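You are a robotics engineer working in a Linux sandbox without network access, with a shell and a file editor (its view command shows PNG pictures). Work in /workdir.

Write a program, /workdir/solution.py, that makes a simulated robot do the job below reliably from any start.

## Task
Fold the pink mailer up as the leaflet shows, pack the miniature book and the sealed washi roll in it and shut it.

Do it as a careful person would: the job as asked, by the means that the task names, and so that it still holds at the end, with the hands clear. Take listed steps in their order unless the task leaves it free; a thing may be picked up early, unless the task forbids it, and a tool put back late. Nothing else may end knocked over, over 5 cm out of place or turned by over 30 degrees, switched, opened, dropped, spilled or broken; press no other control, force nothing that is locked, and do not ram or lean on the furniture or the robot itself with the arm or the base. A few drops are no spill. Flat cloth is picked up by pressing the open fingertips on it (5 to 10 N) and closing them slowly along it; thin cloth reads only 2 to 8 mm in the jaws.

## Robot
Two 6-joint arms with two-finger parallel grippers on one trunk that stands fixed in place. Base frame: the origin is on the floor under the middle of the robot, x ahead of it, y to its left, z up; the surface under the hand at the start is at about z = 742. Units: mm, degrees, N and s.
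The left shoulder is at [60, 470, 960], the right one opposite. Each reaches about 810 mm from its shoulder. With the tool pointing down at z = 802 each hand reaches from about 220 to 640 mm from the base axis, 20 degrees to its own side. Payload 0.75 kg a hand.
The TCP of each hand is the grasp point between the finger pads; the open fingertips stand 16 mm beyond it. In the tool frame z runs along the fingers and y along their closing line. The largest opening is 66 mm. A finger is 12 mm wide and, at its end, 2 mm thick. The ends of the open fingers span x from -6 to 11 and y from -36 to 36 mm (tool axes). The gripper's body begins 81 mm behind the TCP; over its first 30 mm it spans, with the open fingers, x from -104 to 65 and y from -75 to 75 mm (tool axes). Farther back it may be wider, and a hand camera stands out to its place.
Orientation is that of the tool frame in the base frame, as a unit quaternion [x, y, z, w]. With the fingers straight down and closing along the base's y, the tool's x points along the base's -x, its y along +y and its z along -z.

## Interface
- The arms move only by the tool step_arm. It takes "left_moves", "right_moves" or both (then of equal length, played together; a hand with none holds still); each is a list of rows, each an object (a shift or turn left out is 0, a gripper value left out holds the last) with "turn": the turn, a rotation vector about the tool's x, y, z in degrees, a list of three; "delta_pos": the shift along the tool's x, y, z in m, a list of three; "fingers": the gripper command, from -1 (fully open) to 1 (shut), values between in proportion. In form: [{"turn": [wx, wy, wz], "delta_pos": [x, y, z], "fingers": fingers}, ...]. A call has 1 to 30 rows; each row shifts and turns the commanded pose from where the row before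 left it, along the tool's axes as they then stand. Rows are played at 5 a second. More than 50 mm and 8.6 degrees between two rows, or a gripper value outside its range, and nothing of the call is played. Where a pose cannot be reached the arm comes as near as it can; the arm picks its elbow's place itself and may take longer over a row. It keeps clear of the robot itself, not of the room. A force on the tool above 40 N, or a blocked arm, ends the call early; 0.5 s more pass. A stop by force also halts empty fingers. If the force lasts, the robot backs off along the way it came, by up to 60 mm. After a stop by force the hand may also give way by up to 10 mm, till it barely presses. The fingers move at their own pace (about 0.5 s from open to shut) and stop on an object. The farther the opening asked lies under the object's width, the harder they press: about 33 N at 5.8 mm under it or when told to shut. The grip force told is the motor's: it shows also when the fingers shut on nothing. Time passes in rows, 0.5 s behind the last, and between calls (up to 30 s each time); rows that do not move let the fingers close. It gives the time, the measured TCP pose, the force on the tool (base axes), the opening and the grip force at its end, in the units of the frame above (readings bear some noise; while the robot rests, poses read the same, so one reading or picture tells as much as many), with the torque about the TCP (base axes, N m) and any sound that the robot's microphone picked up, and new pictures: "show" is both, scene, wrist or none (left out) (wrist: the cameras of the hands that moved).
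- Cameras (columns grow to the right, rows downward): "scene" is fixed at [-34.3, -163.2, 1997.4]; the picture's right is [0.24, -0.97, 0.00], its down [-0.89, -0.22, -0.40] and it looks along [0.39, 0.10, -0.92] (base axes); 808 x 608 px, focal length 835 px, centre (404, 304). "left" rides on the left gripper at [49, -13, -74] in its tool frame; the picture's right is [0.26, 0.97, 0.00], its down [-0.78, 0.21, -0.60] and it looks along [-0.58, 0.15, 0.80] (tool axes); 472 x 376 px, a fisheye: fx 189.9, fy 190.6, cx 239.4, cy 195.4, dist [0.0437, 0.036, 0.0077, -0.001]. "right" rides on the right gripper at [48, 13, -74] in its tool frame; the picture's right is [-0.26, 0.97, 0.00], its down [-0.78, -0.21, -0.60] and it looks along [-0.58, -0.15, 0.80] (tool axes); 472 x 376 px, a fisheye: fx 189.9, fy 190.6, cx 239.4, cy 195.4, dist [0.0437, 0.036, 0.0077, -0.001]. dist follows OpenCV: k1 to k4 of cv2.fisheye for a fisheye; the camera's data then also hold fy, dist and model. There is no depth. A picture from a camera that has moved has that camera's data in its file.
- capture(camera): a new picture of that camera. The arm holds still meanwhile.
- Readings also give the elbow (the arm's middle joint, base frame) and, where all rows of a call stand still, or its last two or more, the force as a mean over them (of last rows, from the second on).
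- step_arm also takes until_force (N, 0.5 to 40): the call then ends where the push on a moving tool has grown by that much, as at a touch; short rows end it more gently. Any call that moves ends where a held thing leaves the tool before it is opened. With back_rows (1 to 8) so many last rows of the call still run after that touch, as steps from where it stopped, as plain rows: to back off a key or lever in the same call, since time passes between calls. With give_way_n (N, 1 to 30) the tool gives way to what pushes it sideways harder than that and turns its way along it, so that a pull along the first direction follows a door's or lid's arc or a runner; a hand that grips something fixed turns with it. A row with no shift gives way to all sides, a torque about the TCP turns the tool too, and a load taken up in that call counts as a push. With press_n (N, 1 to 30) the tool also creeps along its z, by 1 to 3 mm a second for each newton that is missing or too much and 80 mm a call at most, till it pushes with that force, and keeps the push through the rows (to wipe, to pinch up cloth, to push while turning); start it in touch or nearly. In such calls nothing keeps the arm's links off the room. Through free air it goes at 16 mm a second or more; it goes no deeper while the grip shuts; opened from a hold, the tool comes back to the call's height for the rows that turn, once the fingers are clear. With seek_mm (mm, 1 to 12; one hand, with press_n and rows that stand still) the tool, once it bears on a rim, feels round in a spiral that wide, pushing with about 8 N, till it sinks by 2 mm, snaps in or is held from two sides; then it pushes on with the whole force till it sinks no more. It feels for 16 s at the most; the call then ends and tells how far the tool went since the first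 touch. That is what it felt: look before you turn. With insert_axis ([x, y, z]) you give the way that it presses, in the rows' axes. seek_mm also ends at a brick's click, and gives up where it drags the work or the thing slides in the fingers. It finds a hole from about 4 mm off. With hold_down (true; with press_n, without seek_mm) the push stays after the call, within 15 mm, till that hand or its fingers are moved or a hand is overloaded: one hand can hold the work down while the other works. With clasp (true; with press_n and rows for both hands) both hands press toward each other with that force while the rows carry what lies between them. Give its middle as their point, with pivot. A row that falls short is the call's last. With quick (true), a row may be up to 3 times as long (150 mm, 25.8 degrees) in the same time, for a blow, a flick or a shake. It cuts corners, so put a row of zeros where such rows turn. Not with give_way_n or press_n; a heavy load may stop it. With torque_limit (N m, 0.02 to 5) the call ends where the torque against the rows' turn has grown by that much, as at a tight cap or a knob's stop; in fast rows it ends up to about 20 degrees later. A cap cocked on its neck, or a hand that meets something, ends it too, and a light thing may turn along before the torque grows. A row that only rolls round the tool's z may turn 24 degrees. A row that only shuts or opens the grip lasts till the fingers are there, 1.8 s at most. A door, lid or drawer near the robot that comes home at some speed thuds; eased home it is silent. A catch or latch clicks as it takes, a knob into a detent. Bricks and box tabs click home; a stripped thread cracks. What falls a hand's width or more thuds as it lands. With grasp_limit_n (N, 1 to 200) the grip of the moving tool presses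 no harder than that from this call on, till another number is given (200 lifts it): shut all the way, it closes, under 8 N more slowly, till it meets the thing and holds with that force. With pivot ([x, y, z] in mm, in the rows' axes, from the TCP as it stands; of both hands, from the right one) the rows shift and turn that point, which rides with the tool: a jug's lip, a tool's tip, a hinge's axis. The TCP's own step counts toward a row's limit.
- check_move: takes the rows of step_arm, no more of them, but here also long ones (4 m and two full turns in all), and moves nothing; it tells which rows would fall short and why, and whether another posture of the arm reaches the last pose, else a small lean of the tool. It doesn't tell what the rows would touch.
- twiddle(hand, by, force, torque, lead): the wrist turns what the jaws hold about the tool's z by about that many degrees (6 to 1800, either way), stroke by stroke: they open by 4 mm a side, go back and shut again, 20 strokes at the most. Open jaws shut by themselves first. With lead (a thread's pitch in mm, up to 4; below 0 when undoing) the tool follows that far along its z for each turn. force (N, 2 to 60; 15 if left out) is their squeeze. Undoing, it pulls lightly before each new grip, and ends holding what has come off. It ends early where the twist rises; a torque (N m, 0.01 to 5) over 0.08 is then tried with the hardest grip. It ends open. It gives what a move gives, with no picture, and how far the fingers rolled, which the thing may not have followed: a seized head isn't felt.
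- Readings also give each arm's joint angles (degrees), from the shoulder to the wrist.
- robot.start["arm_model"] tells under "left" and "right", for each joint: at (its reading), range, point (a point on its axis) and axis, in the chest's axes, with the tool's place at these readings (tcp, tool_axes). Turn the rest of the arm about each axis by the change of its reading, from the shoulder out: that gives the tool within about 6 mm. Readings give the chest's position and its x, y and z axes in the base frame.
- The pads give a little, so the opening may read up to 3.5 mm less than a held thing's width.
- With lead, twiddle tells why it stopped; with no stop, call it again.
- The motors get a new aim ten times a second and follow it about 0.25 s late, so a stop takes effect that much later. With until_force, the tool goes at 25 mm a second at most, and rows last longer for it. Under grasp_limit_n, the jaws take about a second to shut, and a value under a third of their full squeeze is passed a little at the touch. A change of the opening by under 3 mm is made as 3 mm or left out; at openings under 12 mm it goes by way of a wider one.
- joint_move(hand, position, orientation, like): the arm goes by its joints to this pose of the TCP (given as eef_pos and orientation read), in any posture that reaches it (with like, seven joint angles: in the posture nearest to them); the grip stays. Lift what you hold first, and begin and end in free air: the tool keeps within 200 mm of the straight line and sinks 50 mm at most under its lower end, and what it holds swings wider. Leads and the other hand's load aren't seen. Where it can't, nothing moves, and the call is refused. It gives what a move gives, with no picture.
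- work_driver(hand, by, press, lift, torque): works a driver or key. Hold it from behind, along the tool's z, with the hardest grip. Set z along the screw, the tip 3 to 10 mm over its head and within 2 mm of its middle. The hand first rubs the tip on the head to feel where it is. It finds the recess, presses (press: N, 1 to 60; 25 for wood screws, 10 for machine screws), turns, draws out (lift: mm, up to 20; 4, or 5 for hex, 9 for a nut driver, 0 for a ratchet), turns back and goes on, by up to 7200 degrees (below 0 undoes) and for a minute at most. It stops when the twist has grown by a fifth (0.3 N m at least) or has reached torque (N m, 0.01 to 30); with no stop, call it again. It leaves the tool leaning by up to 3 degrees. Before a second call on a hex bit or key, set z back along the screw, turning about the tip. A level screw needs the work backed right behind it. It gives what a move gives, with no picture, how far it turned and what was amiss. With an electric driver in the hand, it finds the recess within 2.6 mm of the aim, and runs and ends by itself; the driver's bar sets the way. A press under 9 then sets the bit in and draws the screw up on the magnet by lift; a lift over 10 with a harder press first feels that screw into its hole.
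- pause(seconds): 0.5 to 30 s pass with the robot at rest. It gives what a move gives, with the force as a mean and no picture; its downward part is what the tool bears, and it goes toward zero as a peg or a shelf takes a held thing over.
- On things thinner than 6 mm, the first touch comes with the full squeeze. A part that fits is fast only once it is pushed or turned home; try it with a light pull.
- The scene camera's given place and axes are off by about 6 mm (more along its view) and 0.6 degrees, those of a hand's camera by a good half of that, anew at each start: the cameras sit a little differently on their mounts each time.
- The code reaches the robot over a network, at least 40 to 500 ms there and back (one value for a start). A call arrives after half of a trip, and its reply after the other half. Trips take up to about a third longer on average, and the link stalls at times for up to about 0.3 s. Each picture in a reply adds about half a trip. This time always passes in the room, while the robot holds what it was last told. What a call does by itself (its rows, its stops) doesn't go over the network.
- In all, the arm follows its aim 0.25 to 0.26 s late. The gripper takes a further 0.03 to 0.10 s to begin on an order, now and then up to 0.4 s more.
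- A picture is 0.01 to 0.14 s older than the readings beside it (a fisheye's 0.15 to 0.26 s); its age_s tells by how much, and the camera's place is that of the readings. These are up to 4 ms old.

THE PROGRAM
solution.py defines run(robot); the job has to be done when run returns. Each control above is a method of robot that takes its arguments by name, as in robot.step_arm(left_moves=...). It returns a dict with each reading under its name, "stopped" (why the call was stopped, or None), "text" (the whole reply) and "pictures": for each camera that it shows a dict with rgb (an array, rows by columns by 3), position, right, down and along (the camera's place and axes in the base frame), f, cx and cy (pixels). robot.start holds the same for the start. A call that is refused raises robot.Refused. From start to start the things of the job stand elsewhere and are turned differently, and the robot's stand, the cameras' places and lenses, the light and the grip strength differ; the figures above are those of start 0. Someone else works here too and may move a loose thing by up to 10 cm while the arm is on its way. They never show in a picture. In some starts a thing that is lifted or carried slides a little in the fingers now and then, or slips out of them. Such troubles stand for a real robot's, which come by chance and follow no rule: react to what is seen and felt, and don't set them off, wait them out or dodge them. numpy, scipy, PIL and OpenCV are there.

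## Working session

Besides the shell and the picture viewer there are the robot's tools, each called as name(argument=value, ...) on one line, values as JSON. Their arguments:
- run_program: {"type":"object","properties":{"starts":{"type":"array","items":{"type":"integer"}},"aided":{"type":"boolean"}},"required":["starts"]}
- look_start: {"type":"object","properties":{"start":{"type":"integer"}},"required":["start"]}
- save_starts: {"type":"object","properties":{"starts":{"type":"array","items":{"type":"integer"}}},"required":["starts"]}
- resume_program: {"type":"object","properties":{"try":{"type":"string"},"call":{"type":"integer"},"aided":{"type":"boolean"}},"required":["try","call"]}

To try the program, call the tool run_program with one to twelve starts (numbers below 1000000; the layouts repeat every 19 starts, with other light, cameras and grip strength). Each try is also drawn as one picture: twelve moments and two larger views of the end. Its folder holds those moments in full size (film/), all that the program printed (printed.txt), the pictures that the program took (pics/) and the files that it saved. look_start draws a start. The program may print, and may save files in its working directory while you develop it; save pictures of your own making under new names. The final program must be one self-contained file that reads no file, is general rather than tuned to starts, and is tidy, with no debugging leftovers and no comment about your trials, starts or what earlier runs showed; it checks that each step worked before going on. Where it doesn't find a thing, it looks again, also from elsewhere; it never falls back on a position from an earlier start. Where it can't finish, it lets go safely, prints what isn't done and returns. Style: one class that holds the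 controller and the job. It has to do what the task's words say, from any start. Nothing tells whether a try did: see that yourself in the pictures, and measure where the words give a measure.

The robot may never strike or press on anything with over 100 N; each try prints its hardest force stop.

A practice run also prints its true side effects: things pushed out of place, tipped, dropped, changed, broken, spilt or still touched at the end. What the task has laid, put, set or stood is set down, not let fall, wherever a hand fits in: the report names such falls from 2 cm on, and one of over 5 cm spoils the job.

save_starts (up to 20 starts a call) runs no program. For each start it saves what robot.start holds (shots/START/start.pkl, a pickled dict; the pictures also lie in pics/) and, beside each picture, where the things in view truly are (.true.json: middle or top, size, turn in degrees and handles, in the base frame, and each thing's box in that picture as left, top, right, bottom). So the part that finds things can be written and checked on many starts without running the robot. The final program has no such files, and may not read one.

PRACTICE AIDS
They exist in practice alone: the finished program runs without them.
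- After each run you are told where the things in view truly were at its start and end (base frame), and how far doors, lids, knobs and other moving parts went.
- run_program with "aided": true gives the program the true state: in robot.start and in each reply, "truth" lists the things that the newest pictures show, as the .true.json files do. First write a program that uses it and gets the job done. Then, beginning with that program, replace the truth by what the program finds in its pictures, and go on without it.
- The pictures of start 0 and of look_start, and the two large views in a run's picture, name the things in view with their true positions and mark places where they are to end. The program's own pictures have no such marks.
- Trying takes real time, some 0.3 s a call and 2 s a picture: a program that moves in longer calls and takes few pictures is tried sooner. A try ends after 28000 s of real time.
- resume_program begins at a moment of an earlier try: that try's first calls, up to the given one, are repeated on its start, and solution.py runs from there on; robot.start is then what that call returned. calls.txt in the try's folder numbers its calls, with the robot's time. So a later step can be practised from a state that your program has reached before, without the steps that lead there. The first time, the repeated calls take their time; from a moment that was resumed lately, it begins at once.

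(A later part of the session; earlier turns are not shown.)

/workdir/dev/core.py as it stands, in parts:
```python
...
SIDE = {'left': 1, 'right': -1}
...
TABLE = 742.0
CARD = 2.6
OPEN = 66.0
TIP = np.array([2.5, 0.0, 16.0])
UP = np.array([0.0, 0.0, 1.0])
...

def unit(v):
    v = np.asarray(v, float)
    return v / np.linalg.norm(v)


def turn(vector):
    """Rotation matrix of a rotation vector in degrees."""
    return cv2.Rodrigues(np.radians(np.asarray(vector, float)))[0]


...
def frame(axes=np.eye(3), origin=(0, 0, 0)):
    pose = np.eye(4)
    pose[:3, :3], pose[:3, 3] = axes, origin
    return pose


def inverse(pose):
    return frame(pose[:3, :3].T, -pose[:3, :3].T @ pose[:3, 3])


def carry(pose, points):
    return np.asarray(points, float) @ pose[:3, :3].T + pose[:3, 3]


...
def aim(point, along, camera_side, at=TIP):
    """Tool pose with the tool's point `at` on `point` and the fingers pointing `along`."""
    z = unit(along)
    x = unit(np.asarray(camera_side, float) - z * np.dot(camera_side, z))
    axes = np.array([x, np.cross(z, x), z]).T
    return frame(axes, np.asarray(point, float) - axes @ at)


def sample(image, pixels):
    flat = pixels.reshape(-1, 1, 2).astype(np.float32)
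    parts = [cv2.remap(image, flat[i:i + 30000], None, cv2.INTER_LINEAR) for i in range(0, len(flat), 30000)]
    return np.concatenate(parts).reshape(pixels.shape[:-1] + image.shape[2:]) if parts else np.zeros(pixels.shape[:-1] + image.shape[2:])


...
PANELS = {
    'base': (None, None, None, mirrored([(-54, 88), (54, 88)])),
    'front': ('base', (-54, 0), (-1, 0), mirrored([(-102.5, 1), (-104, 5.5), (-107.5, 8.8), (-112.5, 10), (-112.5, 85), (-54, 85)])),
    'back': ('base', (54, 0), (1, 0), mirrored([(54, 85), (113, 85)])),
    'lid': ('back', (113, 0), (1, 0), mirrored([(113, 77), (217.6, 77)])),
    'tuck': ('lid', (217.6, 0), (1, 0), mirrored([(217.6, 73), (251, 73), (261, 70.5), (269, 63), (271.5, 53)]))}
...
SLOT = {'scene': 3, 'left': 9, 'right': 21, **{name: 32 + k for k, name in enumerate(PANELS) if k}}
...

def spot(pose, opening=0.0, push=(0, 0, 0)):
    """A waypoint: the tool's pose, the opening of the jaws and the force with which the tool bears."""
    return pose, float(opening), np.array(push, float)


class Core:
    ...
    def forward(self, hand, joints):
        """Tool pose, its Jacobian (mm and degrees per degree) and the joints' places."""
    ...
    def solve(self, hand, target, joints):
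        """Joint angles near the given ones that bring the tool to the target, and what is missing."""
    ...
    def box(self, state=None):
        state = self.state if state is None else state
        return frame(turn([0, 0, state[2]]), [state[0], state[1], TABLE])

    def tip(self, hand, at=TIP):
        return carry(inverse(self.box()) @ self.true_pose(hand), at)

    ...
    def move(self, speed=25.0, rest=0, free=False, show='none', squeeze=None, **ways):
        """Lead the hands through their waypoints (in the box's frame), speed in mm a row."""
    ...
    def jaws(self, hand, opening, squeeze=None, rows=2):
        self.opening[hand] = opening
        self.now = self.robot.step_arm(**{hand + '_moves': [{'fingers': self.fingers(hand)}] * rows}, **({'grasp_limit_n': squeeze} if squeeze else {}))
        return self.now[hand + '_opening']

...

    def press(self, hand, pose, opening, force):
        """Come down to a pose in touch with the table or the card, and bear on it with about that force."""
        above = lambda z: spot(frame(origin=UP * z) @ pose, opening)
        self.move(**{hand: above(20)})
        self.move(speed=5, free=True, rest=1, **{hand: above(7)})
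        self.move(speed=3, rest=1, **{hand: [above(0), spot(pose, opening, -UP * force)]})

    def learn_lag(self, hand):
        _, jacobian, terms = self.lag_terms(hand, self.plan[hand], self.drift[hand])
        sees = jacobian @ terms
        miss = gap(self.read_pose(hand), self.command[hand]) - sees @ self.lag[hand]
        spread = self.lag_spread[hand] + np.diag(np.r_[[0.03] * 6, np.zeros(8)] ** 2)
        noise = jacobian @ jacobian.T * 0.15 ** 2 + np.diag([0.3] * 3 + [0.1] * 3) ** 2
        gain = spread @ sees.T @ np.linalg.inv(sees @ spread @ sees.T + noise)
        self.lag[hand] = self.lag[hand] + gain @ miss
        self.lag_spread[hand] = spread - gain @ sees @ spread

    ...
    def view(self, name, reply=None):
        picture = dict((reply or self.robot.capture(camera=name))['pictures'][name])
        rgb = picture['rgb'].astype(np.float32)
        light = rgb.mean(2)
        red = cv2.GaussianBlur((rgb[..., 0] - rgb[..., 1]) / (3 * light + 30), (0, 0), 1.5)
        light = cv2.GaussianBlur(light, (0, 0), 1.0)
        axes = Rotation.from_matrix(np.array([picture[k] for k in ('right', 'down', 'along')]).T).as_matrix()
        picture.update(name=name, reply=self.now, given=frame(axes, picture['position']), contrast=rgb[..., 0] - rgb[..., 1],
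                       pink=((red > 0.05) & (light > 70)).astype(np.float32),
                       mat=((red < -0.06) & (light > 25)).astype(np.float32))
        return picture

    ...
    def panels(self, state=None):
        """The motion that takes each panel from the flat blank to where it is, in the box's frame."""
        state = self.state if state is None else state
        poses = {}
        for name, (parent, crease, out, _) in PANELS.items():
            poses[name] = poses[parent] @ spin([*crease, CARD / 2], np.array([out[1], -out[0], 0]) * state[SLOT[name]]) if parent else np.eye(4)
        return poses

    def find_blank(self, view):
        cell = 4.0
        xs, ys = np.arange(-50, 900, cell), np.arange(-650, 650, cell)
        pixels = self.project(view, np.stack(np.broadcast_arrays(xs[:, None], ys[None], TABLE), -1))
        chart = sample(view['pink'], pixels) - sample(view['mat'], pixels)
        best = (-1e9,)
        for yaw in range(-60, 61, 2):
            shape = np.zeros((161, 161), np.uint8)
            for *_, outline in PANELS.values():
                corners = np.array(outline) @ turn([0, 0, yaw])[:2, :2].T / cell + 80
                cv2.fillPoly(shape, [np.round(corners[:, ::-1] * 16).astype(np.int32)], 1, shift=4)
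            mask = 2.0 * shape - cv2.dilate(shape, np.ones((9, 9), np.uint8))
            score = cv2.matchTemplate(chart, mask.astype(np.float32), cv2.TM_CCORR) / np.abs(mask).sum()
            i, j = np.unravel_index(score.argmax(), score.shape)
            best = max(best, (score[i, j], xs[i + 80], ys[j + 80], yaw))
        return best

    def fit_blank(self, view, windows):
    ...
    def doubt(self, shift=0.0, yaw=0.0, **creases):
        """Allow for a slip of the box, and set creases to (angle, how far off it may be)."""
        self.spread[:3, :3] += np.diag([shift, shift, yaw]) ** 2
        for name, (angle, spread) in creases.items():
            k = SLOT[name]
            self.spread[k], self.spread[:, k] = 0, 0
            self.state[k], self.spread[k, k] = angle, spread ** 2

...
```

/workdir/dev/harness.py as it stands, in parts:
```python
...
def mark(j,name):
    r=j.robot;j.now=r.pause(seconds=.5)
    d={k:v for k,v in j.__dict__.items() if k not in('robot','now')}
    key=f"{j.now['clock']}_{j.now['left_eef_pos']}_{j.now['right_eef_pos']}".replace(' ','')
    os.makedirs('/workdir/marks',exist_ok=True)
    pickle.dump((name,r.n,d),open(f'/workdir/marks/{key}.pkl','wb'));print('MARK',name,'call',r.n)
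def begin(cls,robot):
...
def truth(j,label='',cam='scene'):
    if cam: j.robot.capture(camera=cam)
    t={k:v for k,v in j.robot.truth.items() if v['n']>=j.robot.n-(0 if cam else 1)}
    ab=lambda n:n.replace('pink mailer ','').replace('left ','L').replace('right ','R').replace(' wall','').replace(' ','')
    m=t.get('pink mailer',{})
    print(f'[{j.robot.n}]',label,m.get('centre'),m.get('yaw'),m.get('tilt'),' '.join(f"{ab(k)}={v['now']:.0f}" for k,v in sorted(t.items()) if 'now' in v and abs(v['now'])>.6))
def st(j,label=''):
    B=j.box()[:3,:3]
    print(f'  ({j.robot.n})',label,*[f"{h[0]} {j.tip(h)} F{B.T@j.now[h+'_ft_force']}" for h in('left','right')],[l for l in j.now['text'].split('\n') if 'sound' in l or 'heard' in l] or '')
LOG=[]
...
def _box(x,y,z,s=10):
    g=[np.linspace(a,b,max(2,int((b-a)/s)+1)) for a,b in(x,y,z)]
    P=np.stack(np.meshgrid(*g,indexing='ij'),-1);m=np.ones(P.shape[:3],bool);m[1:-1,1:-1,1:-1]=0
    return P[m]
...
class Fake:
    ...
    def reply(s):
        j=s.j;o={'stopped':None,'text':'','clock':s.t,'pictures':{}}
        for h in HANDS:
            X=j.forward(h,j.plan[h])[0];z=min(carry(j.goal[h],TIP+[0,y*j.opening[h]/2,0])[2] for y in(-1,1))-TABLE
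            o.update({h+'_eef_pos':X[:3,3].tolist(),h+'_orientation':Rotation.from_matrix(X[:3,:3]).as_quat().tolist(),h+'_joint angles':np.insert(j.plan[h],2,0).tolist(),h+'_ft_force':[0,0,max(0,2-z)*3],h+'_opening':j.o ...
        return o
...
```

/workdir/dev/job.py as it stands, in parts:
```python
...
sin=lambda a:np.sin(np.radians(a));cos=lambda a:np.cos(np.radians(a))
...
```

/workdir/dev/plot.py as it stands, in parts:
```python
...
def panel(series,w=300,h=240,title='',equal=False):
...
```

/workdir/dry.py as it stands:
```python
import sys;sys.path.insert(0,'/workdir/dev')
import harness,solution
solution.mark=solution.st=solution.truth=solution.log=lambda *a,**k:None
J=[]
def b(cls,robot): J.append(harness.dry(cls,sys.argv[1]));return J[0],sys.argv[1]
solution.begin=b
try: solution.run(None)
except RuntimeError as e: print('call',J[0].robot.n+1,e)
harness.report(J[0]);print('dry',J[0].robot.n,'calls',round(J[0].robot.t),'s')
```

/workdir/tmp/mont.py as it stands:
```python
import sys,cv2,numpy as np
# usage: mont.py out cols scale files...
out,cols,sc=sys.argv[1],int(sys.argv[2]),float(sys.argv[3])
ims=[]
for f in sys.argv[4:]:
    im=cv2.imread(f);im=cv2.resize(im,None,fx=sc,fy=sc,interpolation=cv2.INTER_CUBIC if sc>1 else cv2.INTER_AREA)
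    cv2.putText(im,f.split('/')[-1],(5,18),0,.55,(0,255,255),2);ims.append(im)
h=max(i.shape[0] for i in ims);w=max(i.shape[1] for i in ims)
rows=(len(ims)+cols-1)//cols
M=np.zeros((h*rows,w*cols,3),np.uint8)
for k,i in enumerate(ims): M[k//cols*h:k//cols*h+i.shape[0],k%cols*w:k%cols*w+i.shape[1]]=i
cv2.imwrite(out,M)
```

View /workdir/tmp/a.png

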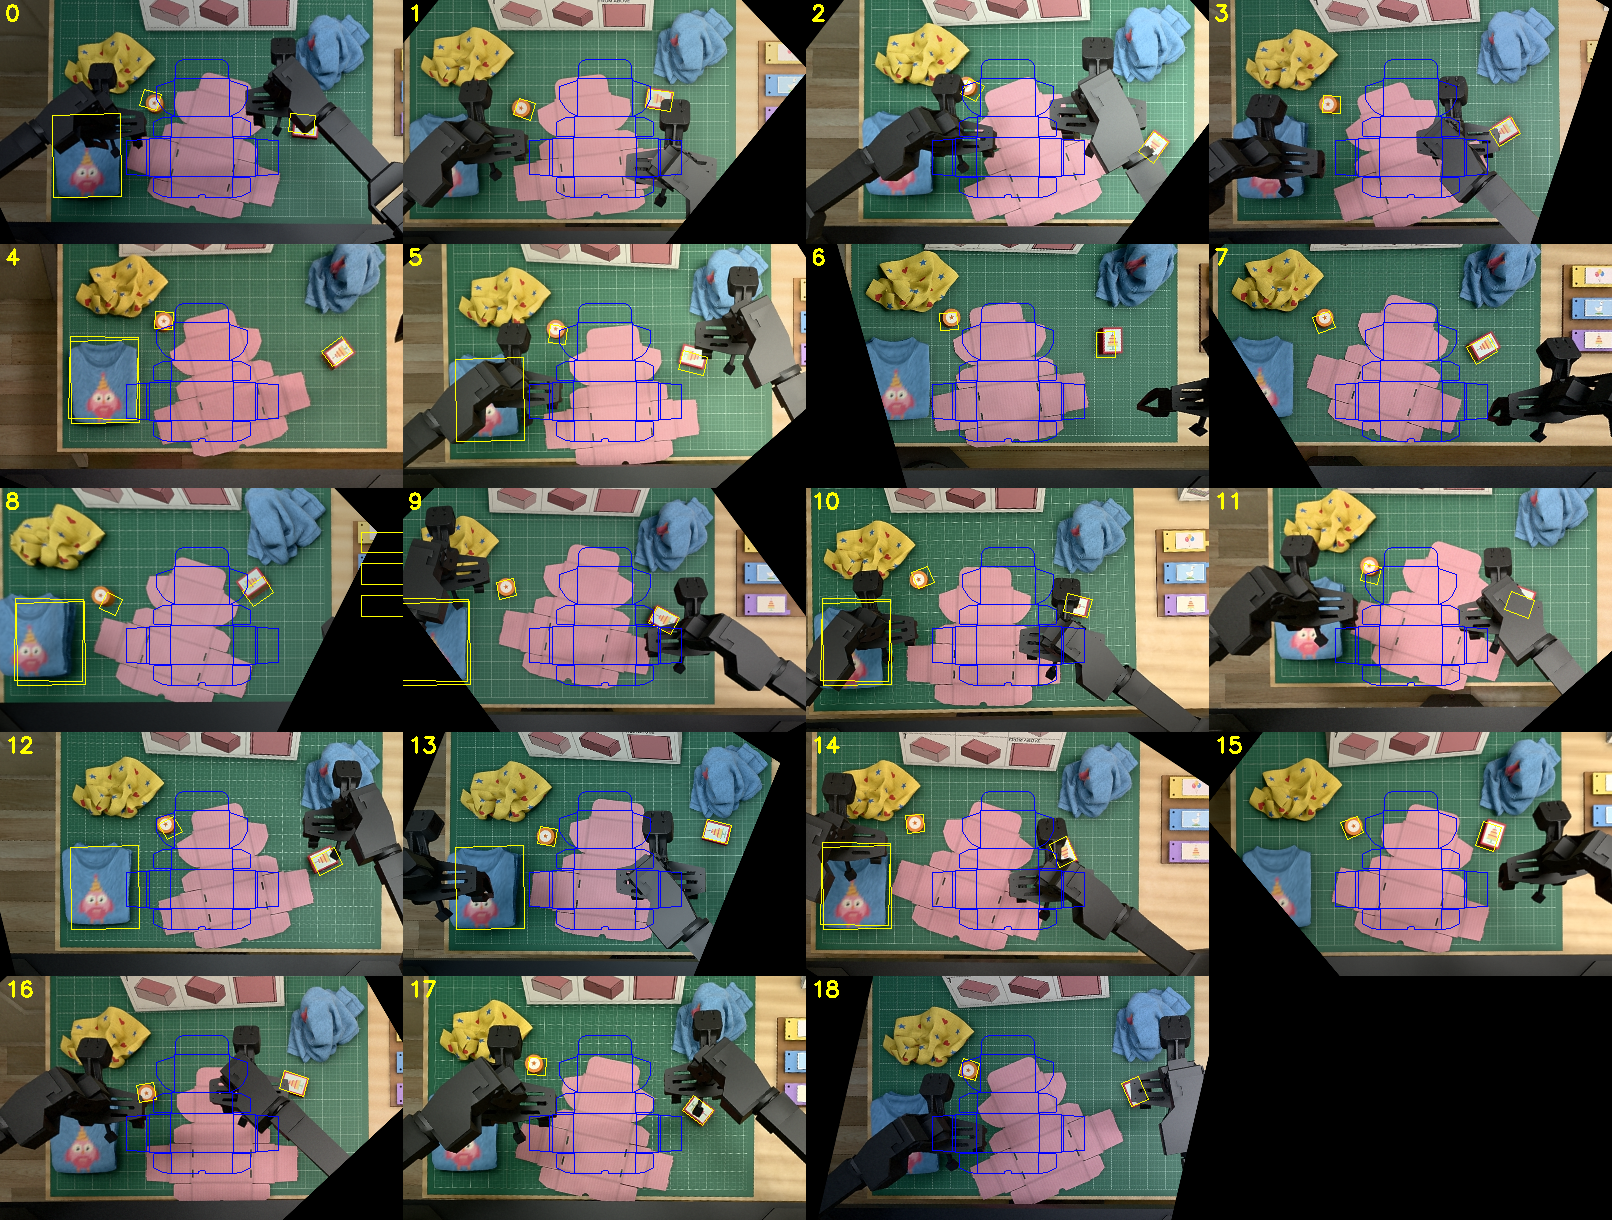

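```bash
cd /workdir
python3 - <<'EOF'
s=open('/workdir/dev/core.py').read()
s=s.replace('''def sample(image''','''def finger(point, back, face, opening, camera_side):
    """Waypoint with one fingertip on `point`, its flat side toward `face`, and the hand lying toward `back`."""
    across = np.cross(face, back)
    across = across * np.sign(np.dot(across, camera_side))
    pose = aim(point, -np.asarray(back, float), across)
    pose[:3, 3] += pose[:3, 1] * np.sign(pose[:3, 1] @ face) * opening / 2
    return spot(pose, opening)


def sample(image''')
open('/workdir/dev/core.py','w').write(s)
EOF
cat > dev/design.py <<'EOF'
from core import *
import pickle
from harness import _box
from scipy.spatial import cKDTree
np.set_printoptions(precision=2,suppress=True,linewidth=200)
class R: start=pickle.load(open('/workdir/shots/10/start.pkl','rb'))
J=Core(R);J.state[:3]=362,-100,0
BODY=np.vstack([_box((-35,33),(-75,75),(-105,-70),7),_box((33,62),(-22,22),(-95,-72),7),_box((-108,-35),(-23,23),(-150,-85),7),_box((-35,35),(-35,35),(-230,-105),10)])
def fingers(op):
    P=[]
    for d in (0,3,6,9,12,16,20,24,28,32,37,42,47,52,58,64,70,76,82):
        w=min(2.7+.42*d,28);t=min(1.5+.52*d,28);c=2.5*max(0,1-d/80)
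        for x in np.linspace(-w,w,max(2,int(w/2.5)+1)):
            for y in np.linspace(0,t,2+int(t/8)):
                for sg in(1,-1): P.append((c+x,sg*(y+op/2),16-d))
    return np.array(P)
_f={}
def cloud(s):
    op=round(s[1])
    if op not in _f: _f[op]=np.vstack([BODY,fingers(op)])
    return carry(s[0],_f[op])
_sd={}
for n,p in PANELS.items():
    im=np.ones((1600,1600),np.uint8);cv2.fillPoly(im,[np.round((np.array(p[3])[:,::-1]+400)*2).astype(np.int32)],0)
    _sd[n]=cv2.distanceTransform(im,cv2.DIST_L2,5)/2
def poses(angles):
    st=J.state.copy()
    for k,v in angles.items():
        for n in PANELS:
            if n!='base' and (n==k or n.endswith(' '+k)): st[SLOT[n]]=v
    return J.panels(st)
def card(s,angles,skip=None,rad=14):
    P=cloud(s)
    if skip is not None:
        for q in np.atleast_2d(skip): P=P[np.linalg.norm(P-q,axis=1)>rad]
    o={}
    for n,X in poses(angles).items():
        Q=carry(inverse(X),P);i=np.clip((Q[:,:2]+400)*2,0,1599).astype(int)
        o[n]=np.hypot(_sd[n][i[:,0],i[:,1]],Q[:,2]-CARD/2).min()-CARD/2
    return o
def arm(h,s,q0=None):
    X=J.box()@s[0];sd=SIDE[h];best=None
    w=X[:3,3]-200*X[:3,2];az=np.degrees(np.arctan2(w[1]-470*sd,w[0]-60))
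    for q in ([q0] if q0 is not None else [])+[[-az*sd,10,95,0,75,r] for r in (30,-100,130)]:
        q,m=J.solve(h,X,np.array(q,float))
        if m<1: break
    L=J.chain[h]['limits'];pts=J.forward(h,q)[2]
    return q,m,np.minimum(q-L[:,0],L[:,1]-q).min(),np.linalg.norm(pts[4]-pts[1])
def line(h,s,angles={},skip=None,other=None,q0=None,tag='',rad=14):
    c=card(s,angles,skip,rad);P=cloud(s);W=carry(J.box(),P);B=carry(s[0],BODY)
    q,m,lim,r=arm(h,s,q0)
    pile=W[(W[:,2]<TABLE+46)&(W[:,0]<475),1].max(initial=-999)
    t=f"{tag:>6} {h[0]} low{B[:,2].min():4.0f} xmin{W[W[:,2]<860,0].min(initial=999):4.0f} q{q.round().astype(int)} lim{lim:3.0f}"+(f' MISS{m:.0f}' if m>1 else '')+(f' pile{pile:.0f}' if pile>120 else '')
    if other is not None: t+=f" hands{cKDTree(cloud(other)).query(P)[0].min():4.0f}"
    print(t,' '.join(f"{n.replace('left ','L').replace('right ','R').replace(' ','')}={v:.0f}" for n,v in sorted(c.items(),key=lambda x:x[1])[:4] if v<15));return q
def draw(name,items,views=((1,0,0),(0,1,0),(0,0,1)),S=1.1):
    """items: list of (angles,[spots]) -> one row of three orthographic views each"""
    rows=[]
    for angles,spots in items:
        ims=[]
        for ax in ((1,2,-1),(0,2,1),(1,0,-1)):
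            im=np.full((330,480,3),255,np.uint8)
            px=lambda P:np.round(np.c_[240+ax[2]*P[:,ax[0]]*S*.9,(310 if ax[1]==2 else 190)-P[:,ax[1]]*S*.9]).astype(np.int32)
            for s,c in zip(spots,((90,90,90),(200,140,60))):
                for p in px(cloud(s)): cv2.circle(im,tuple(map(int,p)),0,c)
            for n,X in poses(angles).items():
                o=np.array(PANELS[n][3]);cv2.polylines(im,[px(carry(X,np.c_[o,o[:,0]*0+1.3]))],1,(160,0,255))
            ims.append(im)
        rows.append(np.hstack(ims))
    cv2.imwrite(name,np.vstack(rows))
EOF
cat > tmp/d1.py <<'EOF'
import sys;sys.path.insert(0,'dev')
from design import *
from job import sin,cos
print(J.chain['right']['limits'])
def wall(a,r,v): return np.array([54+r*cos(a)+1.3*sin(a),v,1.3+r*sin(a)-1.3*cos(a)]),np.array([cos(a),0,sin(a)]),np.array([-sin(a),0,cos(a)])
hold=spot(aim([-45,40,3],[0.15,-.6,-1],[-1,0,0]),0)
for beta,bend in((30,25),(25,28),(35,22)):
  q=None
  for a in (15,30,45,60,80,100,115):
    p,rad,n=wall(a,45,-78)
    b=np.interp(a,[15,45,80],[bend,0,-10])
    back=(rad*sin(beta)+np.array([0,-1,0])*cos(beta))*cos(b)+n*sin(b)
    s=finger(p,back,n,66,rad)
    q=line('right',s,{'back':a,'right back ear':max(b,0)+3},p,hold,q,a)
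line('left',hold,{'back':115},[-45,40,3])
EOF
python3 tmp/d1.py
```

```text
[[-175.  175.]
 [-104.   70.]
 [   2.  178.]
 [-175.  175.]
 [-105.  126.]
 [-175.  175.]]
    15 r low  14 xmin 376 q[ 16  49  87  63  72 121] lim 21 hands 126 Rbackear=-1 Rwing=-0 back=2 lid=7
    30 r low  10 xmin 372 q[ 15  49  91  69  74 103] lim 21 hands 122 Rwing=-1 Rbackear=-1 back=-0 lid=7
    45 r low   7 xmin 377 q[13 50 92 70 79 87] lim 20 hands 121 Rbackear=-0 Rwing=-0 back=0 lid=7
    60 r low   2 xmin 359 q[14 46 99 71 75 72] lim 24 hands 118 Rbackear=1 back=1 Rwing=2 lid=7
    80 r low  -0 xmin 338 q[ 15  41 107  73  68  51] lim 29 hands 123 Rwing=0 back=2 Rbackear=2 lid=8
   100 r low  -1 xmin 306 q[ 17  36 119  86  58  23] lim 34 hands 129 Rwing=0 back=2 Rbackear=2 lid=8
   115 r low -11 xmin 281 q[ 19  36 127 101  54  -3] lim 34 hands 127 Rwing=0 back=2 Rbackear=2 Rinner=7
    15 r low  17 xmin 364 q[ 17  46  93  67  65 120] lim 24 hands 123 Rbackear=-1 Rwing=1 back=3 lid=8
    30 r low   8 xmin 360 q[14 47 96 74 71 99] lim 23 hands 121 Rbackear=-1 Rwing=-1 back=0 lid=8
    45 r low  -1 xmin 369 q[13 50 95 75 79 83] lim 20 hands 121 Rwing=0 Rbackear=0 back=0 Rinner=2
    60 r low  -9 xmin 355 q[ 13  47 101  76  76  67] lim 23 hands 119 Rbackear=1 back=1 Rwing=2 Rinner=2
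    80 r low -12 xmin 337 q[ 14  44 107  77  72  46] lim 26 hands 124 Rbackear=2 back=2 Rinner=2 Rwing=4
   100 r low -14 xmin 307 q[ 15  39 118  88  63  19] lim 31 hands 130 Rinner=1 Rbackear=2 back=2 Rwing=4
   115 r low -22 xmin 284 q[ 17  39 125  99  59  -5] lim 31 hands 128 Rinner=-1 Rbackear=2 back=2 Rwing=4
    15 r low  11 xmin 389 q[ 16  53  81  60  78 122] lim 17 hands 127 Rwing=-1 Rbackear=-1 back=2 lid=6
    30 r low  12 xmin 384 q[ 15  51  86  64  78 106] lim 19 hands 123 Rbackear=-1 Rwing=-1 back=-0 lid=6
    45 r low  16 xmin 386 q[14 50 89 65 80 92] lim 20 hands 121 Rwing=-0 back=0 Rbackear=0 lid=6
    60 r low  13 xmin 363 q[15 45 97 66 74 77] lim 25 hands 118 back=1 Rbackear=1 Rwing=1 lid=6
    80 r low  12 xmin 340 q[ 16  39 106  69  66  57] lim 31 hands 122 Rwing=0 back=2 Rbackear=2 lid=6
   100 r low  12 xmin 305 q[ 19  34 120  83  53  29] lim 36 hands 128 Rwing=0 back=2 Rbackear=2 lid=6
   115 r low   1 xmin 277 q[ 21  33 128 102  48   0] lim 37 hands 127 Rwing=0 back=2 Rbackear=2 lid=6
       l low  34 xmin 244 q[61 45 86 25 19 42] lim 25 Lwing=-1 lid=1 base=6 front=6
```

```bash
cd /workdir && cat > tmp/d2.py <<'EOF'
import sys;sys.path.insert(0,'dev')
from design import *
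from job import sin,cos
def wall(a,r,v): return np.array([54+r*cos(a)+1.3*sin(a),v,1.3+r*sin(a)-1.3*cos(a)]),np.array([cos(a),0,sin(a)]),np.array([-sin(a),0,cos(a)])
for a in (45,55,65):
    out=[]
    p,rad,n=wall(a,48,-76)
    for az in range(-70,1,10):
      for el in range(10,50,5):
        for roll in range(0,360,30):
            back=np.array([cos(el)*cos(az),cos(el)*sin(az),sin(el)])
            s=spot(aim(p,-back,turn(back*roll)@UP),0)
            low=carry(s[0],BODY)[:,2].min()
            if low<6: continue
            # how far the wall must be raised for the hand to fit
            need=next((b for b in range(a,100,3) if min(v for k,v in card(s,{'back':b},p,10).items())>0),99)
            if need>a+20: continue
            q,m,lim,r=arm('right',s)
            if m<1: out.append((need,-round(low),az,el,roll,round(lim),q.round()))
    print(a,*sorted(out,key=lambda x:x[:2])[:6],sep='\n')
EOF
python3 tmp/d2.py
```

```text
45
(57, -13, -40, 25, 210, 1, array([  17.,   69.,   50.,   52.,  103., -161.]))
(60, -31, -30, 35, 210, 1, array([  21.,   69.,   43.,   41.,  106., -162.]))
(60, -22, -40, 30, 210, 5, array([  18.,   65.,   54.,   48.,   99., -161.]))
(60, -18, -30, 35, 120, 0, array([ 21.,  70.,  41.,  41., 106., -71.]))
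(60, -13, -50, 25, 210, 8, array([  16.,   62.,   64.,   56.,   93., -163.]))
(60, -9, -50, 20, 180, 5, array([  15.,   65.,   61.,   59.,   97., -133.]))
55
(61, -18, -40, 25, 210, 4, array([  17.,   66.,   54.,   51.,  102., -162.]))
(61, -9, -40, 20, 210, 0, array([  17.,   70.,   50.,   55.,  106., -161.]))
(64, -37, -30, 35, 210, 4, array([  21.,   66.,   47.,   41.,  104., -163.]))
(64, -28, -40, 30, 210, 7, array([  18.,   63.,   57.,   48.,   98., -162.]))
(64, -18, -50, 25, 210, 10, array([  16.,   60.,   67.,   56.,   92., -163.]))
(64, -14, -50, 20, 180, 7, array([  15.,   63.,   64.,   59.,   96., -134.]))
65
(65, -32, -70, 30, 150, 23, array([  15.,   47.,   92.,   66.,   71., -106.]))
(68, -41, -30, 35, 210, 6, array([  21.,   64.,   51.,   41.,  103., -164.]))
(68, -32, -30, 30, 210, 2, array([  20.,   68.,   47.,   44.,  107., -163.]))
(68, -27, -30, 40, 30, 8, array([22., 62., 54., 38., 99., 16.]))
(68, -18, -30, 30, 120, 1, array([ 21.,  69.,  45.,  45., 108., -72.]))
(68, -15, -30, 30, 300, 2, array([ 20.,  68.,  46.,  44., 107., 107.]))
```

```bash
cd /workdir && cat >> dev/design.py <<'EOF'
from job import sin,cos
def att(p,az,el,roll,op=0):
    back=np.array([cos(el)*cos(az),cos(el)*sin(az),sin(el)])
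    return spot(aim(p,-back,turn(back*roll)@np.array([-cos(az),-sin(az),0]) if el==90 else turn(back*roll)@UP),op)
def merit(h,s,states,skip,others=(),rad=25,cap=25):
    W=carry(J.box(),cloud(s))
    m=min(carry(s[0],BODY)[:,2].min()-3,W[W[:,2]<860,0].min(initial=999)-186,cap)
    low=W[(W[:,2]<TABLE+60)&(W[:,0]<485)]
    if len(low): m=min(m,np.maximum(155-low[:,1],low[:,2]-TABLE-42).min())
    if m<-5: return m
    for a in states: m=min(m,min(v for k,v in card(s,a,skip,rad).items() if k!='base'))
    if m<0: return m
    for o in others: m=min(m,cKDTree(cloud(o)).query(cloud(s))[0].min()-5)
    q,miss,lim,r=arm(h,s)
    return min(m,lim*1.5-3*miss,abs(q[4])*1.5-10)
def search(h,points,states,others=(),az=range(0,360,20),el=range(35,90,10),op=0,n=6,**k):
    out=[(round(merit(h,att(p,a,e,r,op),states,p,others,**k),1),p,a,e,r) for p in points for a in az for e in el for r in range(0,360,30)]
    print(*sorted(out,reverse=True)[:n],sep='\n')
EOF
cat > tmp/d3.py <<'EOF'
import sys;sys.path.insert(0,'dev')
from design import *
for top in (105,115):
    search('left',[(0,20,3),(-15,20,3)],[{'back':top,'front':18,'inner':18}],az=range(100,200,15),el=range(35,70,8),rad=35)
EOF
time python3 tmp/d3.py
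```

```text
(np.float64(11.1), (-15, 20, 3), 175, 59, 90)
(np.float64(11.1), (-15, 20, 3), 175, 51, 90)
(np.float64(11.0), (-15, 20, 3), 160, 51, 150)
(np.float64(10.7), (-15, 20, 3), 175, 59, 300)
(np.float64(10.4), (-15, 20, 3), 175, 51, 120)
(np.float64(10.4), (-15, 20, 3), 145, 51, 150)
(np.float64(6.2), (-15, 20, 3), 175, 51, 90)
(np.float64(2.7), (-15, 20, 3), 175, 51, 300)
(np.float64(0.9), (0, 20, 3), 145, 59, 300)
(np.float64(0.9), (-15, 20, 3), 145, 59, 120)
(np.float64(0.7), (0, 20, 3), 145, 59, 120)
(np.float64(0.5), (-15, 20, 3), 175, 51, 240)
real	0m3.619s
user	0m3.618s
sys	0m0.188s
```

```bash
cd /workdir && python3 - <<'EOF'
s=open('/workdir/dev/core.py').read()
s=s.replace('''def unit(v):''','''def sin(degrees):
    return np.sin(np.radians(degrees))


def cos(degrees):
    return np.cos(np.radians(degrees))


def unit(v):''')
s=s.replace('''def spot(pose''','''def shifted(waypoint, by):
    return (frame(origin=by) @ waypoint[0], *waypoint[1:])


def drawn_back(waypoint, by):
    return (waypoint[0] @ frame(origin=[0, 0, -by]), *waypoint[1:])


def bearing(waypoint, force):
    return spot(*waypoint[:2], -UP * force)


def leaning(point, azimuth, elevation, roll, opening=0.0):
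    """Waypoint with the fingertips on `point` and the hand lying toward a direction; at roll 0 its camera is on top."""
    back = np.array([cos(elevation) * cos(azimuth), cos(elevation) * sin(azimuth), sin(elevation)])
    return spot(aim(point, -back, turn(back * roll) @ [-cos(azimuth) * back[2], -sin(azimuth) * back[2], cos(elevation)]), opening)


def spot(pose''')
a=s.index("    def press(");b=s.index("    def learn_lag")
s=s[:a]+'''    def press(self, hand, waypoint, force):
        """Come down to a waypoint in touch with the card, and bear on it with about that force."""
        self.move(**{hand: shifted(waypoint, UP * 20)})
        self.move(speed=5, free=True, rest=1, **{hand: shifted(waypoint, UP * 7)})
        self.move(speed=3, rest=1, **{hand: [waypoint, bearing(waypoint, force)]})

    def here(self, hand):
        return spot(inverse(self.box()) @ self.goal[hand], self.opening[hand])

    def rise(self, hand, height):
        """Stop bearing and lift the hand."""
        self.move(speed=6, **{hand: [self.here(hand), shifted(self.here(hand), UP * 6)]})
        self.move(**{hand: shifted(self.here(hand), UP * height)})

'''+s[b:]
s=s.replace('''    def find_blank''','''    def panel(self, name, angle):
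        state = self.state.copy()
        state[SLOT[name]] = angle
        return self.panels(state)[name]

    def find_blank''')
open('/workdir/dev/core.py','w').write(s)
EOF
cat > dev/job.py <<'EOF'
from core import *
WORK = np.array([362.0, -100.0, 0.0])
OTHER = {'left': 'right', 'right': 'left'}
U, V = np.eye(3)[:2]
class Job(Core):
    def look(self, *names):
        for name in names:
            r = self.fit_blank(self.view(name), (16, 8, 4, 2))
        print('   look', r, self.state[:3], {n: round(self.state[k]) for n, k in SLOT.items() if k > 32 and abs(self.state[k]) > 2})

    def note(self, label, hand):
        op = self.now[hand + '_opening']
        B = self.box()[:3, :3]
        t = ' '.join(f"{x['name'][12:].replace('left ','L').replace('right ','R').replace(' wall','').replace(' ','')}={x['now']:.0f}" for x in self.now.get('truth') or [] if abs(x.get('now', 0)) > 1.6) if self.now.get('pictures') else ''
        if t: t += str([(x['centre'], x['yaw'] + 90, x['tilt']) for x in self.now['truth'] if x['name'] == 'pink mailer']).replace('.0', '')
        print(f'  ({self.robot.n})', label, *[self.tip(hand, TIP + [0, s * op / 2, 0]) for s in ((-1, 1) if op > 3 else (0,))], 'op', op,
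              'F', (B.T @ self.now[hand + '_ft_force']).round().astype(int), t, *[v for k, v in self.now.items() if 'sound' in k or 'hear' in k])

    def park(self, hand):
        self.move(speed=40, **{hand: leaning([-10, 230 * SIDE[hand], 130], 100 * SIDE[hand], 70, 80 * SIDE[hand] * -1, OPEN)})

    def slide(self, place):
        """Drag the blank to a place (x, y, yaw) with both open fingertips."""
        hand = 'left' if self.state[1] > -50 else 'right'
        grip = leaning([0, 50 * SIDE[hand], CARD + 1.5], 90 * SIDE[hand], 70, 180, OPEN)
        self.move(**{hand: shifted(grip, UP * 70)})
        self.press(hand, grip, 12)
        target = spot(inverse(self.box()) @ self.box(place) @ grip[0], OPEN)
        self.move(speed=10, rest=1, **{hand: bearing(target, 12)})
        self.rise(hand, 80)
        self.state[:3] = place
        self.doubt(10, 4)
        self.look('left', 'right')

    def straddle(self, root, out, lean, camera, tilt, opening):
        """Pose with one fingertip on root and the other toward out, raised by tilt; the hand leans along the crease."""
        axis = np.cross(out, UP)
        pose = aim([0, 0, 0], -UP * cos(lean) - axis * sin(lean), axis * camera)
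        pose = frame(origin=np.array(out) * opening / 2) @ pose
        return frame(turn(axis * tilt), np.array(root) + UP * (0.5 + 3.5 * abs(sin(lean)) + 1.5 * sin(tilt))) @ pose

    def lever(self, hand, edge, out, length, lean, camera, end=45, force=14, squeeze=8, entry=None):
        """Hold the card down behind a crease with one finger, take the panel's edge with the other and tilt the hand."""
        out = np.array(out, float)
        chord = min(length + 8, OPEN)
        root = np.array([*edge, CARD]) - out * (chord + 2)
        entry = out * 7 if entry is None else np.array(entry)
        pose = lambda tilt, opening, shift=(0, 0, 0): frame(origin=shift) @ self.straddle(root, out, lean, camera, tilt, opening)
        self.move(**{hand: [spot(pose(-4, chord, entry + UP * z), chord) for z in (70, 25)]})
        self.move(speed=5, free=True, rest=1, **{hand: spot(pose(-4, chord, entry + UP * 8), chord)})
        self.move(speed=2, rest=1, **{hand: [spot(pose(-4, chord, shift + UP), chord) for shift in (entry, out * (entry @ out), out * 0)]})
        self.move(speed=2, rest=1, **{hand: [spot(pose(-1.7, chord), chord), spot(pose(-1.7, chord), chord, -UP * force)]})
        self.note('pressed', hand)
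        self.jaws(hand, 0, squeeze, 8)
        self.note('shut', hand)
        held = self.now[hand + '_opening']
        self.move(speed=8, rest=1, show='wrist', **{hand: [spot(pose(t, held - t / 30), 0, -UP * force) for t in np.linspace(-1.7, end, 8)[1:]]})
        self.note('tilted', hand)
        self.opening[hand] = min(held + 2, OPEN)
        self.move(speed=2, rest=3, **{hand: spot(pose(end, OPEN), OPEN, -UP * force)})
        self.move(show='wrist', rest=1, **{hand: [spot(pose(end, OPEN, UP * 3), OPEN), spot(pose(end, OPEN) @ frame(origin=[0, 0, -35]), OPEN), spot(pose(0, OPEN, UP * 80), OPEN)]})
        self.note('off', hand)

    def carry_off(self, hand, centre, yaw, to, to_yaw):
        grip = lambda c, a, z: spot(inverse(self.box()) @ aim([*c[:2], TABLE + z], -UP, [-sin(a), cos(a), 0]), OPEN)
        self.move(**{hand: [grip(centre, yaw, 80), grip(centre, yaw, 25)]})
        self.move(speed=6, rest=1, **{hand: grip(centre, yaw, 4)})
        self.jaws(hand, 0, 20, 6)
        self.move(speed=15, **{hand: [spot(w[0], 0) for w in (grip(centre, yaw, 50), grip(to, to_yaw, 50), grip(to, to_yaw, 10))]})
        self.move(speed=3, rest=1, **{hand: spot(grip(to, to_yaw, 3)[0], 0)})
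        self.jaws(hand, OPEN, rows=3)
        self.rise(hand, 90)
EOF
sed -i 's/^from job import sin,cos//' dev/design.py
cat > solution.py <<'EOF'
import sys; sys.path.insert(0,'/workdir/dev')
from job import *
from harness import *
def run(robot):
    j,at=begin(Job,robot)
    if at=='cal':
        j.park('left');j.park('right')
        j.carry_off('right',[476,-193],166,[265,-430],180)
        j.move(right=spot(inverse(j.box())@aim([350,-330,900],-UP,[0,-1,0]),OPEN))
        j.slide(WORK);j.park('left');j.slide(WORK);truth(j,'work',None);mark(j,'work')
    j.lever('right',[110.7,-92],U,56.7,10,1,force=16,squeeze=10,entry=[5,-12,0])
    j.doubt(4,2,back=(15,6));j.look('left','right');mark(j,'back15')
    j.lever('right',[-112.5,-35],-U,58.5,-10,-1,force=18,squeeze=11)
    j.doubt(4,2,front=(15,6));j.look('left','right');mark(j,'front15')
    j.lever('right',[0,-211],-V,57,10,1)
    j.doubt(4,2,**{'right inner':(18,6)});j.look('left','right')
    j.park('right')
    j.lever('left',[0,211],V,57,-33,-1,40)
    j.doubt(4,2,**{'left inner':(15,6)});j.look('left','right');mark(j,'levered')
EOF
python3 dry.py cal | grep -v "^  " | tail -20
```

```text
call hands lowL lowR xmin reachL reachR j5L j5R j6L j6R
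42 [199 183   7 242 206 165  43  11 123  97]
43 [198 183   9 246 206 281  43  28 123  98]
50 [142 183   7 215 206  99  43  30 123 111]
51 [142 183   9 269 206 100  43  83 123 111]
58 [135 183   7 284 206 144  43  25 123 106]
59 [136 183   9 284 206 145  43  77 123 107]
67 [186   0 183 212  31 299  39  46  69 159]
68 [187   1 183 212  32 299  88  46 104 159]
dry 69 calls 144 s
```

```bash
cd /workdir && sed -i "s/h+'_opening':j.opening\[h\]/h+'_opening':j.opening[h] or 58/" dev/harness.py
```

```text
(no output)
```

resume_program(try="runs/020_start10", call=10, aided=true)

```text
start 10: the program ran to its end; ended at 198 s after 75 calls; force stops 1, the hardest at 46 N; side effects: none; picture: runs/028_start10/film.png
truly, at the start (base frame, mm): pink mailer middle [316.0, 61.0, 743.0], turned -92.0 degrees; miniature book middle [476.0, -193.0, 751.0], turned 166.0 degrees; pink mailer inside top [320.0, 61.0, 745.0], turned -92.0 degrees; sealed washi roll middle [553.0, 236.0, 750.0], turned -68.0 degrees; pink mailer left inner wall middle [322.0, 244.0, 743.0], turned to 0.0 degrees (shut 90.0, open 0.0); pink mailer left wall top middle [321.0, 212.0, 743.0], turned to 0.0 degrees (shut 90.0, open 0.0); pink mailer left back ear middle [402.0, 167.0, 743.0], turned to 0.0 degrees (shut 90.0, open 0.0); pink mailer left outer wall middle [320.0, 179.0, 743.0], turned to -0.0 degrees (shut 90.0, open 0.0); folded blue t-shirt middle [369.0, 420.0, 773.0], turned -89.0 degrees; pink mailer left lid wing middle [485.0, 154.0, 743.0], turned to 0.0 degrees (shut 90.0, open 0.0); pink mailer left front ear middle [238.0, 172.0, 743.0], turned to -0.0 degrees (shut 90.0, open 0.0); folded blue t-shirt middle [379.0, 424.0, 752.0], turned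 -91.0 degrees; pink mailer right wall top middle [311.0, -90.0, 743.0], turned to 0.0 degrees (shut 90.0, open 0.0); pink mailer right inner wall middle [310.0, -122.0, 743.0], turned to 0.0 degrees (shut 90.0, open 0.0); pink mailer right outer wall middle [312.0, -57.0, 743.0], turned to -0.0 degrees (shut 90.0, open 0.0); pink mailer right back ear middle [395.0, -50.0, 743.0], turned to 0.0 degrees (shut 90.0, open 0.0)
truly, at the end (base frame, mm): pink mailer middle [343.0, -65.0, 744.0], turned -88.0 degrees; miniature book middle [274.0, -433.0, 749.0], turned -180.0 degrees; pink mailer inside top [347.0, -65.0, 745.0], turned -88.0 degrees; sealed washi roll middle [553.0, 236.0, 750.0], turned -68.0 degrees; pink mailer left inner wall middle [335.0, 118.0, 750.0], turned to 11.9 degrees (shut 90.0, open 0.0); pink mailer left wall top middle [337.0, 86.0, 744.0], turned to 0.4 degrees (shut 90.0, open 0.0); pink mailer left outer wall middle [338.0, 53.0, 744.0], turned to -0.0 degrees (shut 90.0, open 0.0); pink mailer left front ear middle [256.0, 41.0, 744.0], turned to 0.6 degrees (shut 90.0, open 0.0); pink mailer left back ear middle [420.0, 47.0, 744.0], turned to 1.1 degrees (shut 90.0, open 0.0); pink mailer right inner wall middle [350.0, -248.0, 744.0], turned to 0.0 degrees (shut 90.0, open 0.0); pink mailer right wall top middle [348.0, -216.0, 744.0], turned to -0.0 degrees (shut 90.0, open 0.0); pink mailer right outer wall middle [347.0, -183.0, 744.0], turned to 0.0 degrees (shut 90.0, open 0.0); pink mailer right front ear middle [265.0, -177.0, 744.0], turned to 0.1 degrees (shut 90.0, open 0.0); pink mailer left lid wing middle [504.0, 40.0, 744.0], turned to 0.3 degrees (shut 90.0, open 0.0); pink mailer right back ear middle [429.0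, -170.0, 744.0], turned to 0.1 degrees (shut 90.0, open 0.0); pink mailer front wall middle [259.0, -68.0, 744.0], turned to 0.0 degrees (shut 90.0, open 0.0)
truly, parts that move: pink mailer left inner wall turns from 90 (shut) to 0 (open) degrees: 0 at the start, 0 to 34.2 on the way, 11.9 at the end; pink mailer left wall top turns from 90 (shut) to 0 (open) degrees: 0 at the start, 0 to 11.2 on the way, 0.4 at the end; pink mailer left back ear turns from 90 (shut) to 0 (open) degrees: 0 at the start, 0 to 1.1 on the way, 1.1 at the end; pink mailer left outer wall turns from 90 (shut) to 0 (open) degrees: -0 at the start, -0.1 to 0.6 on the way, -0 at the end; pink mailer left lid wing turns from 90 (shut) to 0 (open) degrees: 0 at the start, 0 to 0.3 on the way, 0.3 at the end; pink mailer left front ear turns from 90 (shut) to 0 (open) degrees: -0 at the start, -0 to 0.6 on the way, 0.6 at the end; pink mailer right wall top turns from 90 (shut) to 0 (open) degrees: 0 at the start, -0.2 to 0.1 on the way, -0 at the end; pink mailer right inner wall turns from 90 (shut) to 0 (open) degrees: 0 at the start, -0.2 to 0 on the way, 0 at the end
RESUME cal 0.4
   look (199, 0.19) [365.8 -85.2  -1.3] {}
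   look (145, 0.32) [365.4 -91.8   0.1] {}
[40] work [368.0, -87.0, 744.0] -89.0 0 
MARK work call 41
  (45) pressed [112.6 -92.    3.3] [ 47.5 -91.1   4.8] op 65.1 F [ 6  3 22] 
  (46) shut [110.8 -92.8   2.7] [ 47.9 -91.    4.5] op 63.0 F [ 4  0 24] 
  (47) tilted [ 55.6 -98.2   7.3] op 0.0 F [1 0 2] 
  (49) off [110.2 -91.1  86. ] [ 44.5 -90.9  85.8] op 65.7 F [-5 -3  1] 
   look (111, 5.44) [351.8 -92.3  -1.8] {'back': -2}
MARK back15 call 52
  (56) pressed [-49.  -31.3   5.3] [-114.7  -30.7    3.9] op 65.7 F [-1  3 27] 
  (57) shut [-65.8 -30.6   4.6] [-114.1  -30.4    4. ] op 48.3 F [ 0 -1  5] 
  (58) tilted [-66.3 -23.7  27.9] op 0.0 F [-5 -4  2] 
  (60) off [-48.4 -18.4 107.6] [-114.3  -17.8  106.5] op 65.9 F [ 4  5 -1] 
   look (142, 1.77) [339.7 -93.    2.3] {'front': 11}
MARK front15 call 63
  (67) pressed [  -9.7 -195.4    5. ] [  -9.9 -130.     8.5] op 65.5 F [0 0 6] 
  (68) shut [ -10.  -166.6    5.3] op 0.0 F [ 1 -1  6] 
  (69) tilted [  -6.  -126.8    9.5] op 0.0 F [-3 -5  0] 
  (71) off [  -1.9 -197.7   95.8] [  -0.7 -131.8   99. ] op 65.9 F [ 4  4 -2] 
   look (99, 0.79) [340.1 -66.7   1. ] {'front': 10, 'right inner': 8}
  (78) pressed [  0.5 144.2   5.5] [ -0.2 210.1   3.3] op 65.9 F [ 1  1 19] 
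  (79) shut [  0.1 145.    5.7] [ -0.4 207.8   3.6] op 62.8 F [-1  3 23] 
  (80) tilted [  0.6 142.9   5.7] [ -0.  189.4  43.7] op 60.1 F [ 1  2 16] Linner=34 Lwalltop=11[([343, -65, 744], 2, 0)]
  (82) off [ -1.2 144.8  82.1] [ -1.2 210.7  82.5] op 65.9 F [ 2 -5 -2] Linner=12[([343, -65, 744], 2, 0)]
   look (146, 0.32) [339.8 -69.    1.2] {'front': 7, 'left inner': 13, 'right inner': 4}
MARK levered call 85
```

```bash
cd /workdir && sed -n '54,60p' runs/028_start10/calls.txt | cut -c1-250; grep -i -n "stop" runs/028_start10/calls.txt | cut -c1-250
```

```text
54 119.8 s step_arm
55 122.4 s step_arm
56 124.5 s step_arm
57 126.3 s step_arm
58 130.0 s step_arm
59 132.3 s step_arm
60 136.0 s step_arm
```

```bash
cd /workdir && ls runs/028_start10/pics | grep png | tr '\n' ' '; python3 tmp/mont.py tmp/a.png 3 1.0 $(ls runs/028_start10/pics/*right.png | sed -n '4,9p')
```

```text
039_left.png 040_right.png 052_left.png 053_right.png 063_right.png 066_right.png 067_left.png 068_right.png 077_right.png 080_right.png 081_left.png 082_right.png 092_right.png 095_right.png 096_left.png 097_right.png 106_left.png 108_left.png 109_left.png 110_right.png 
```

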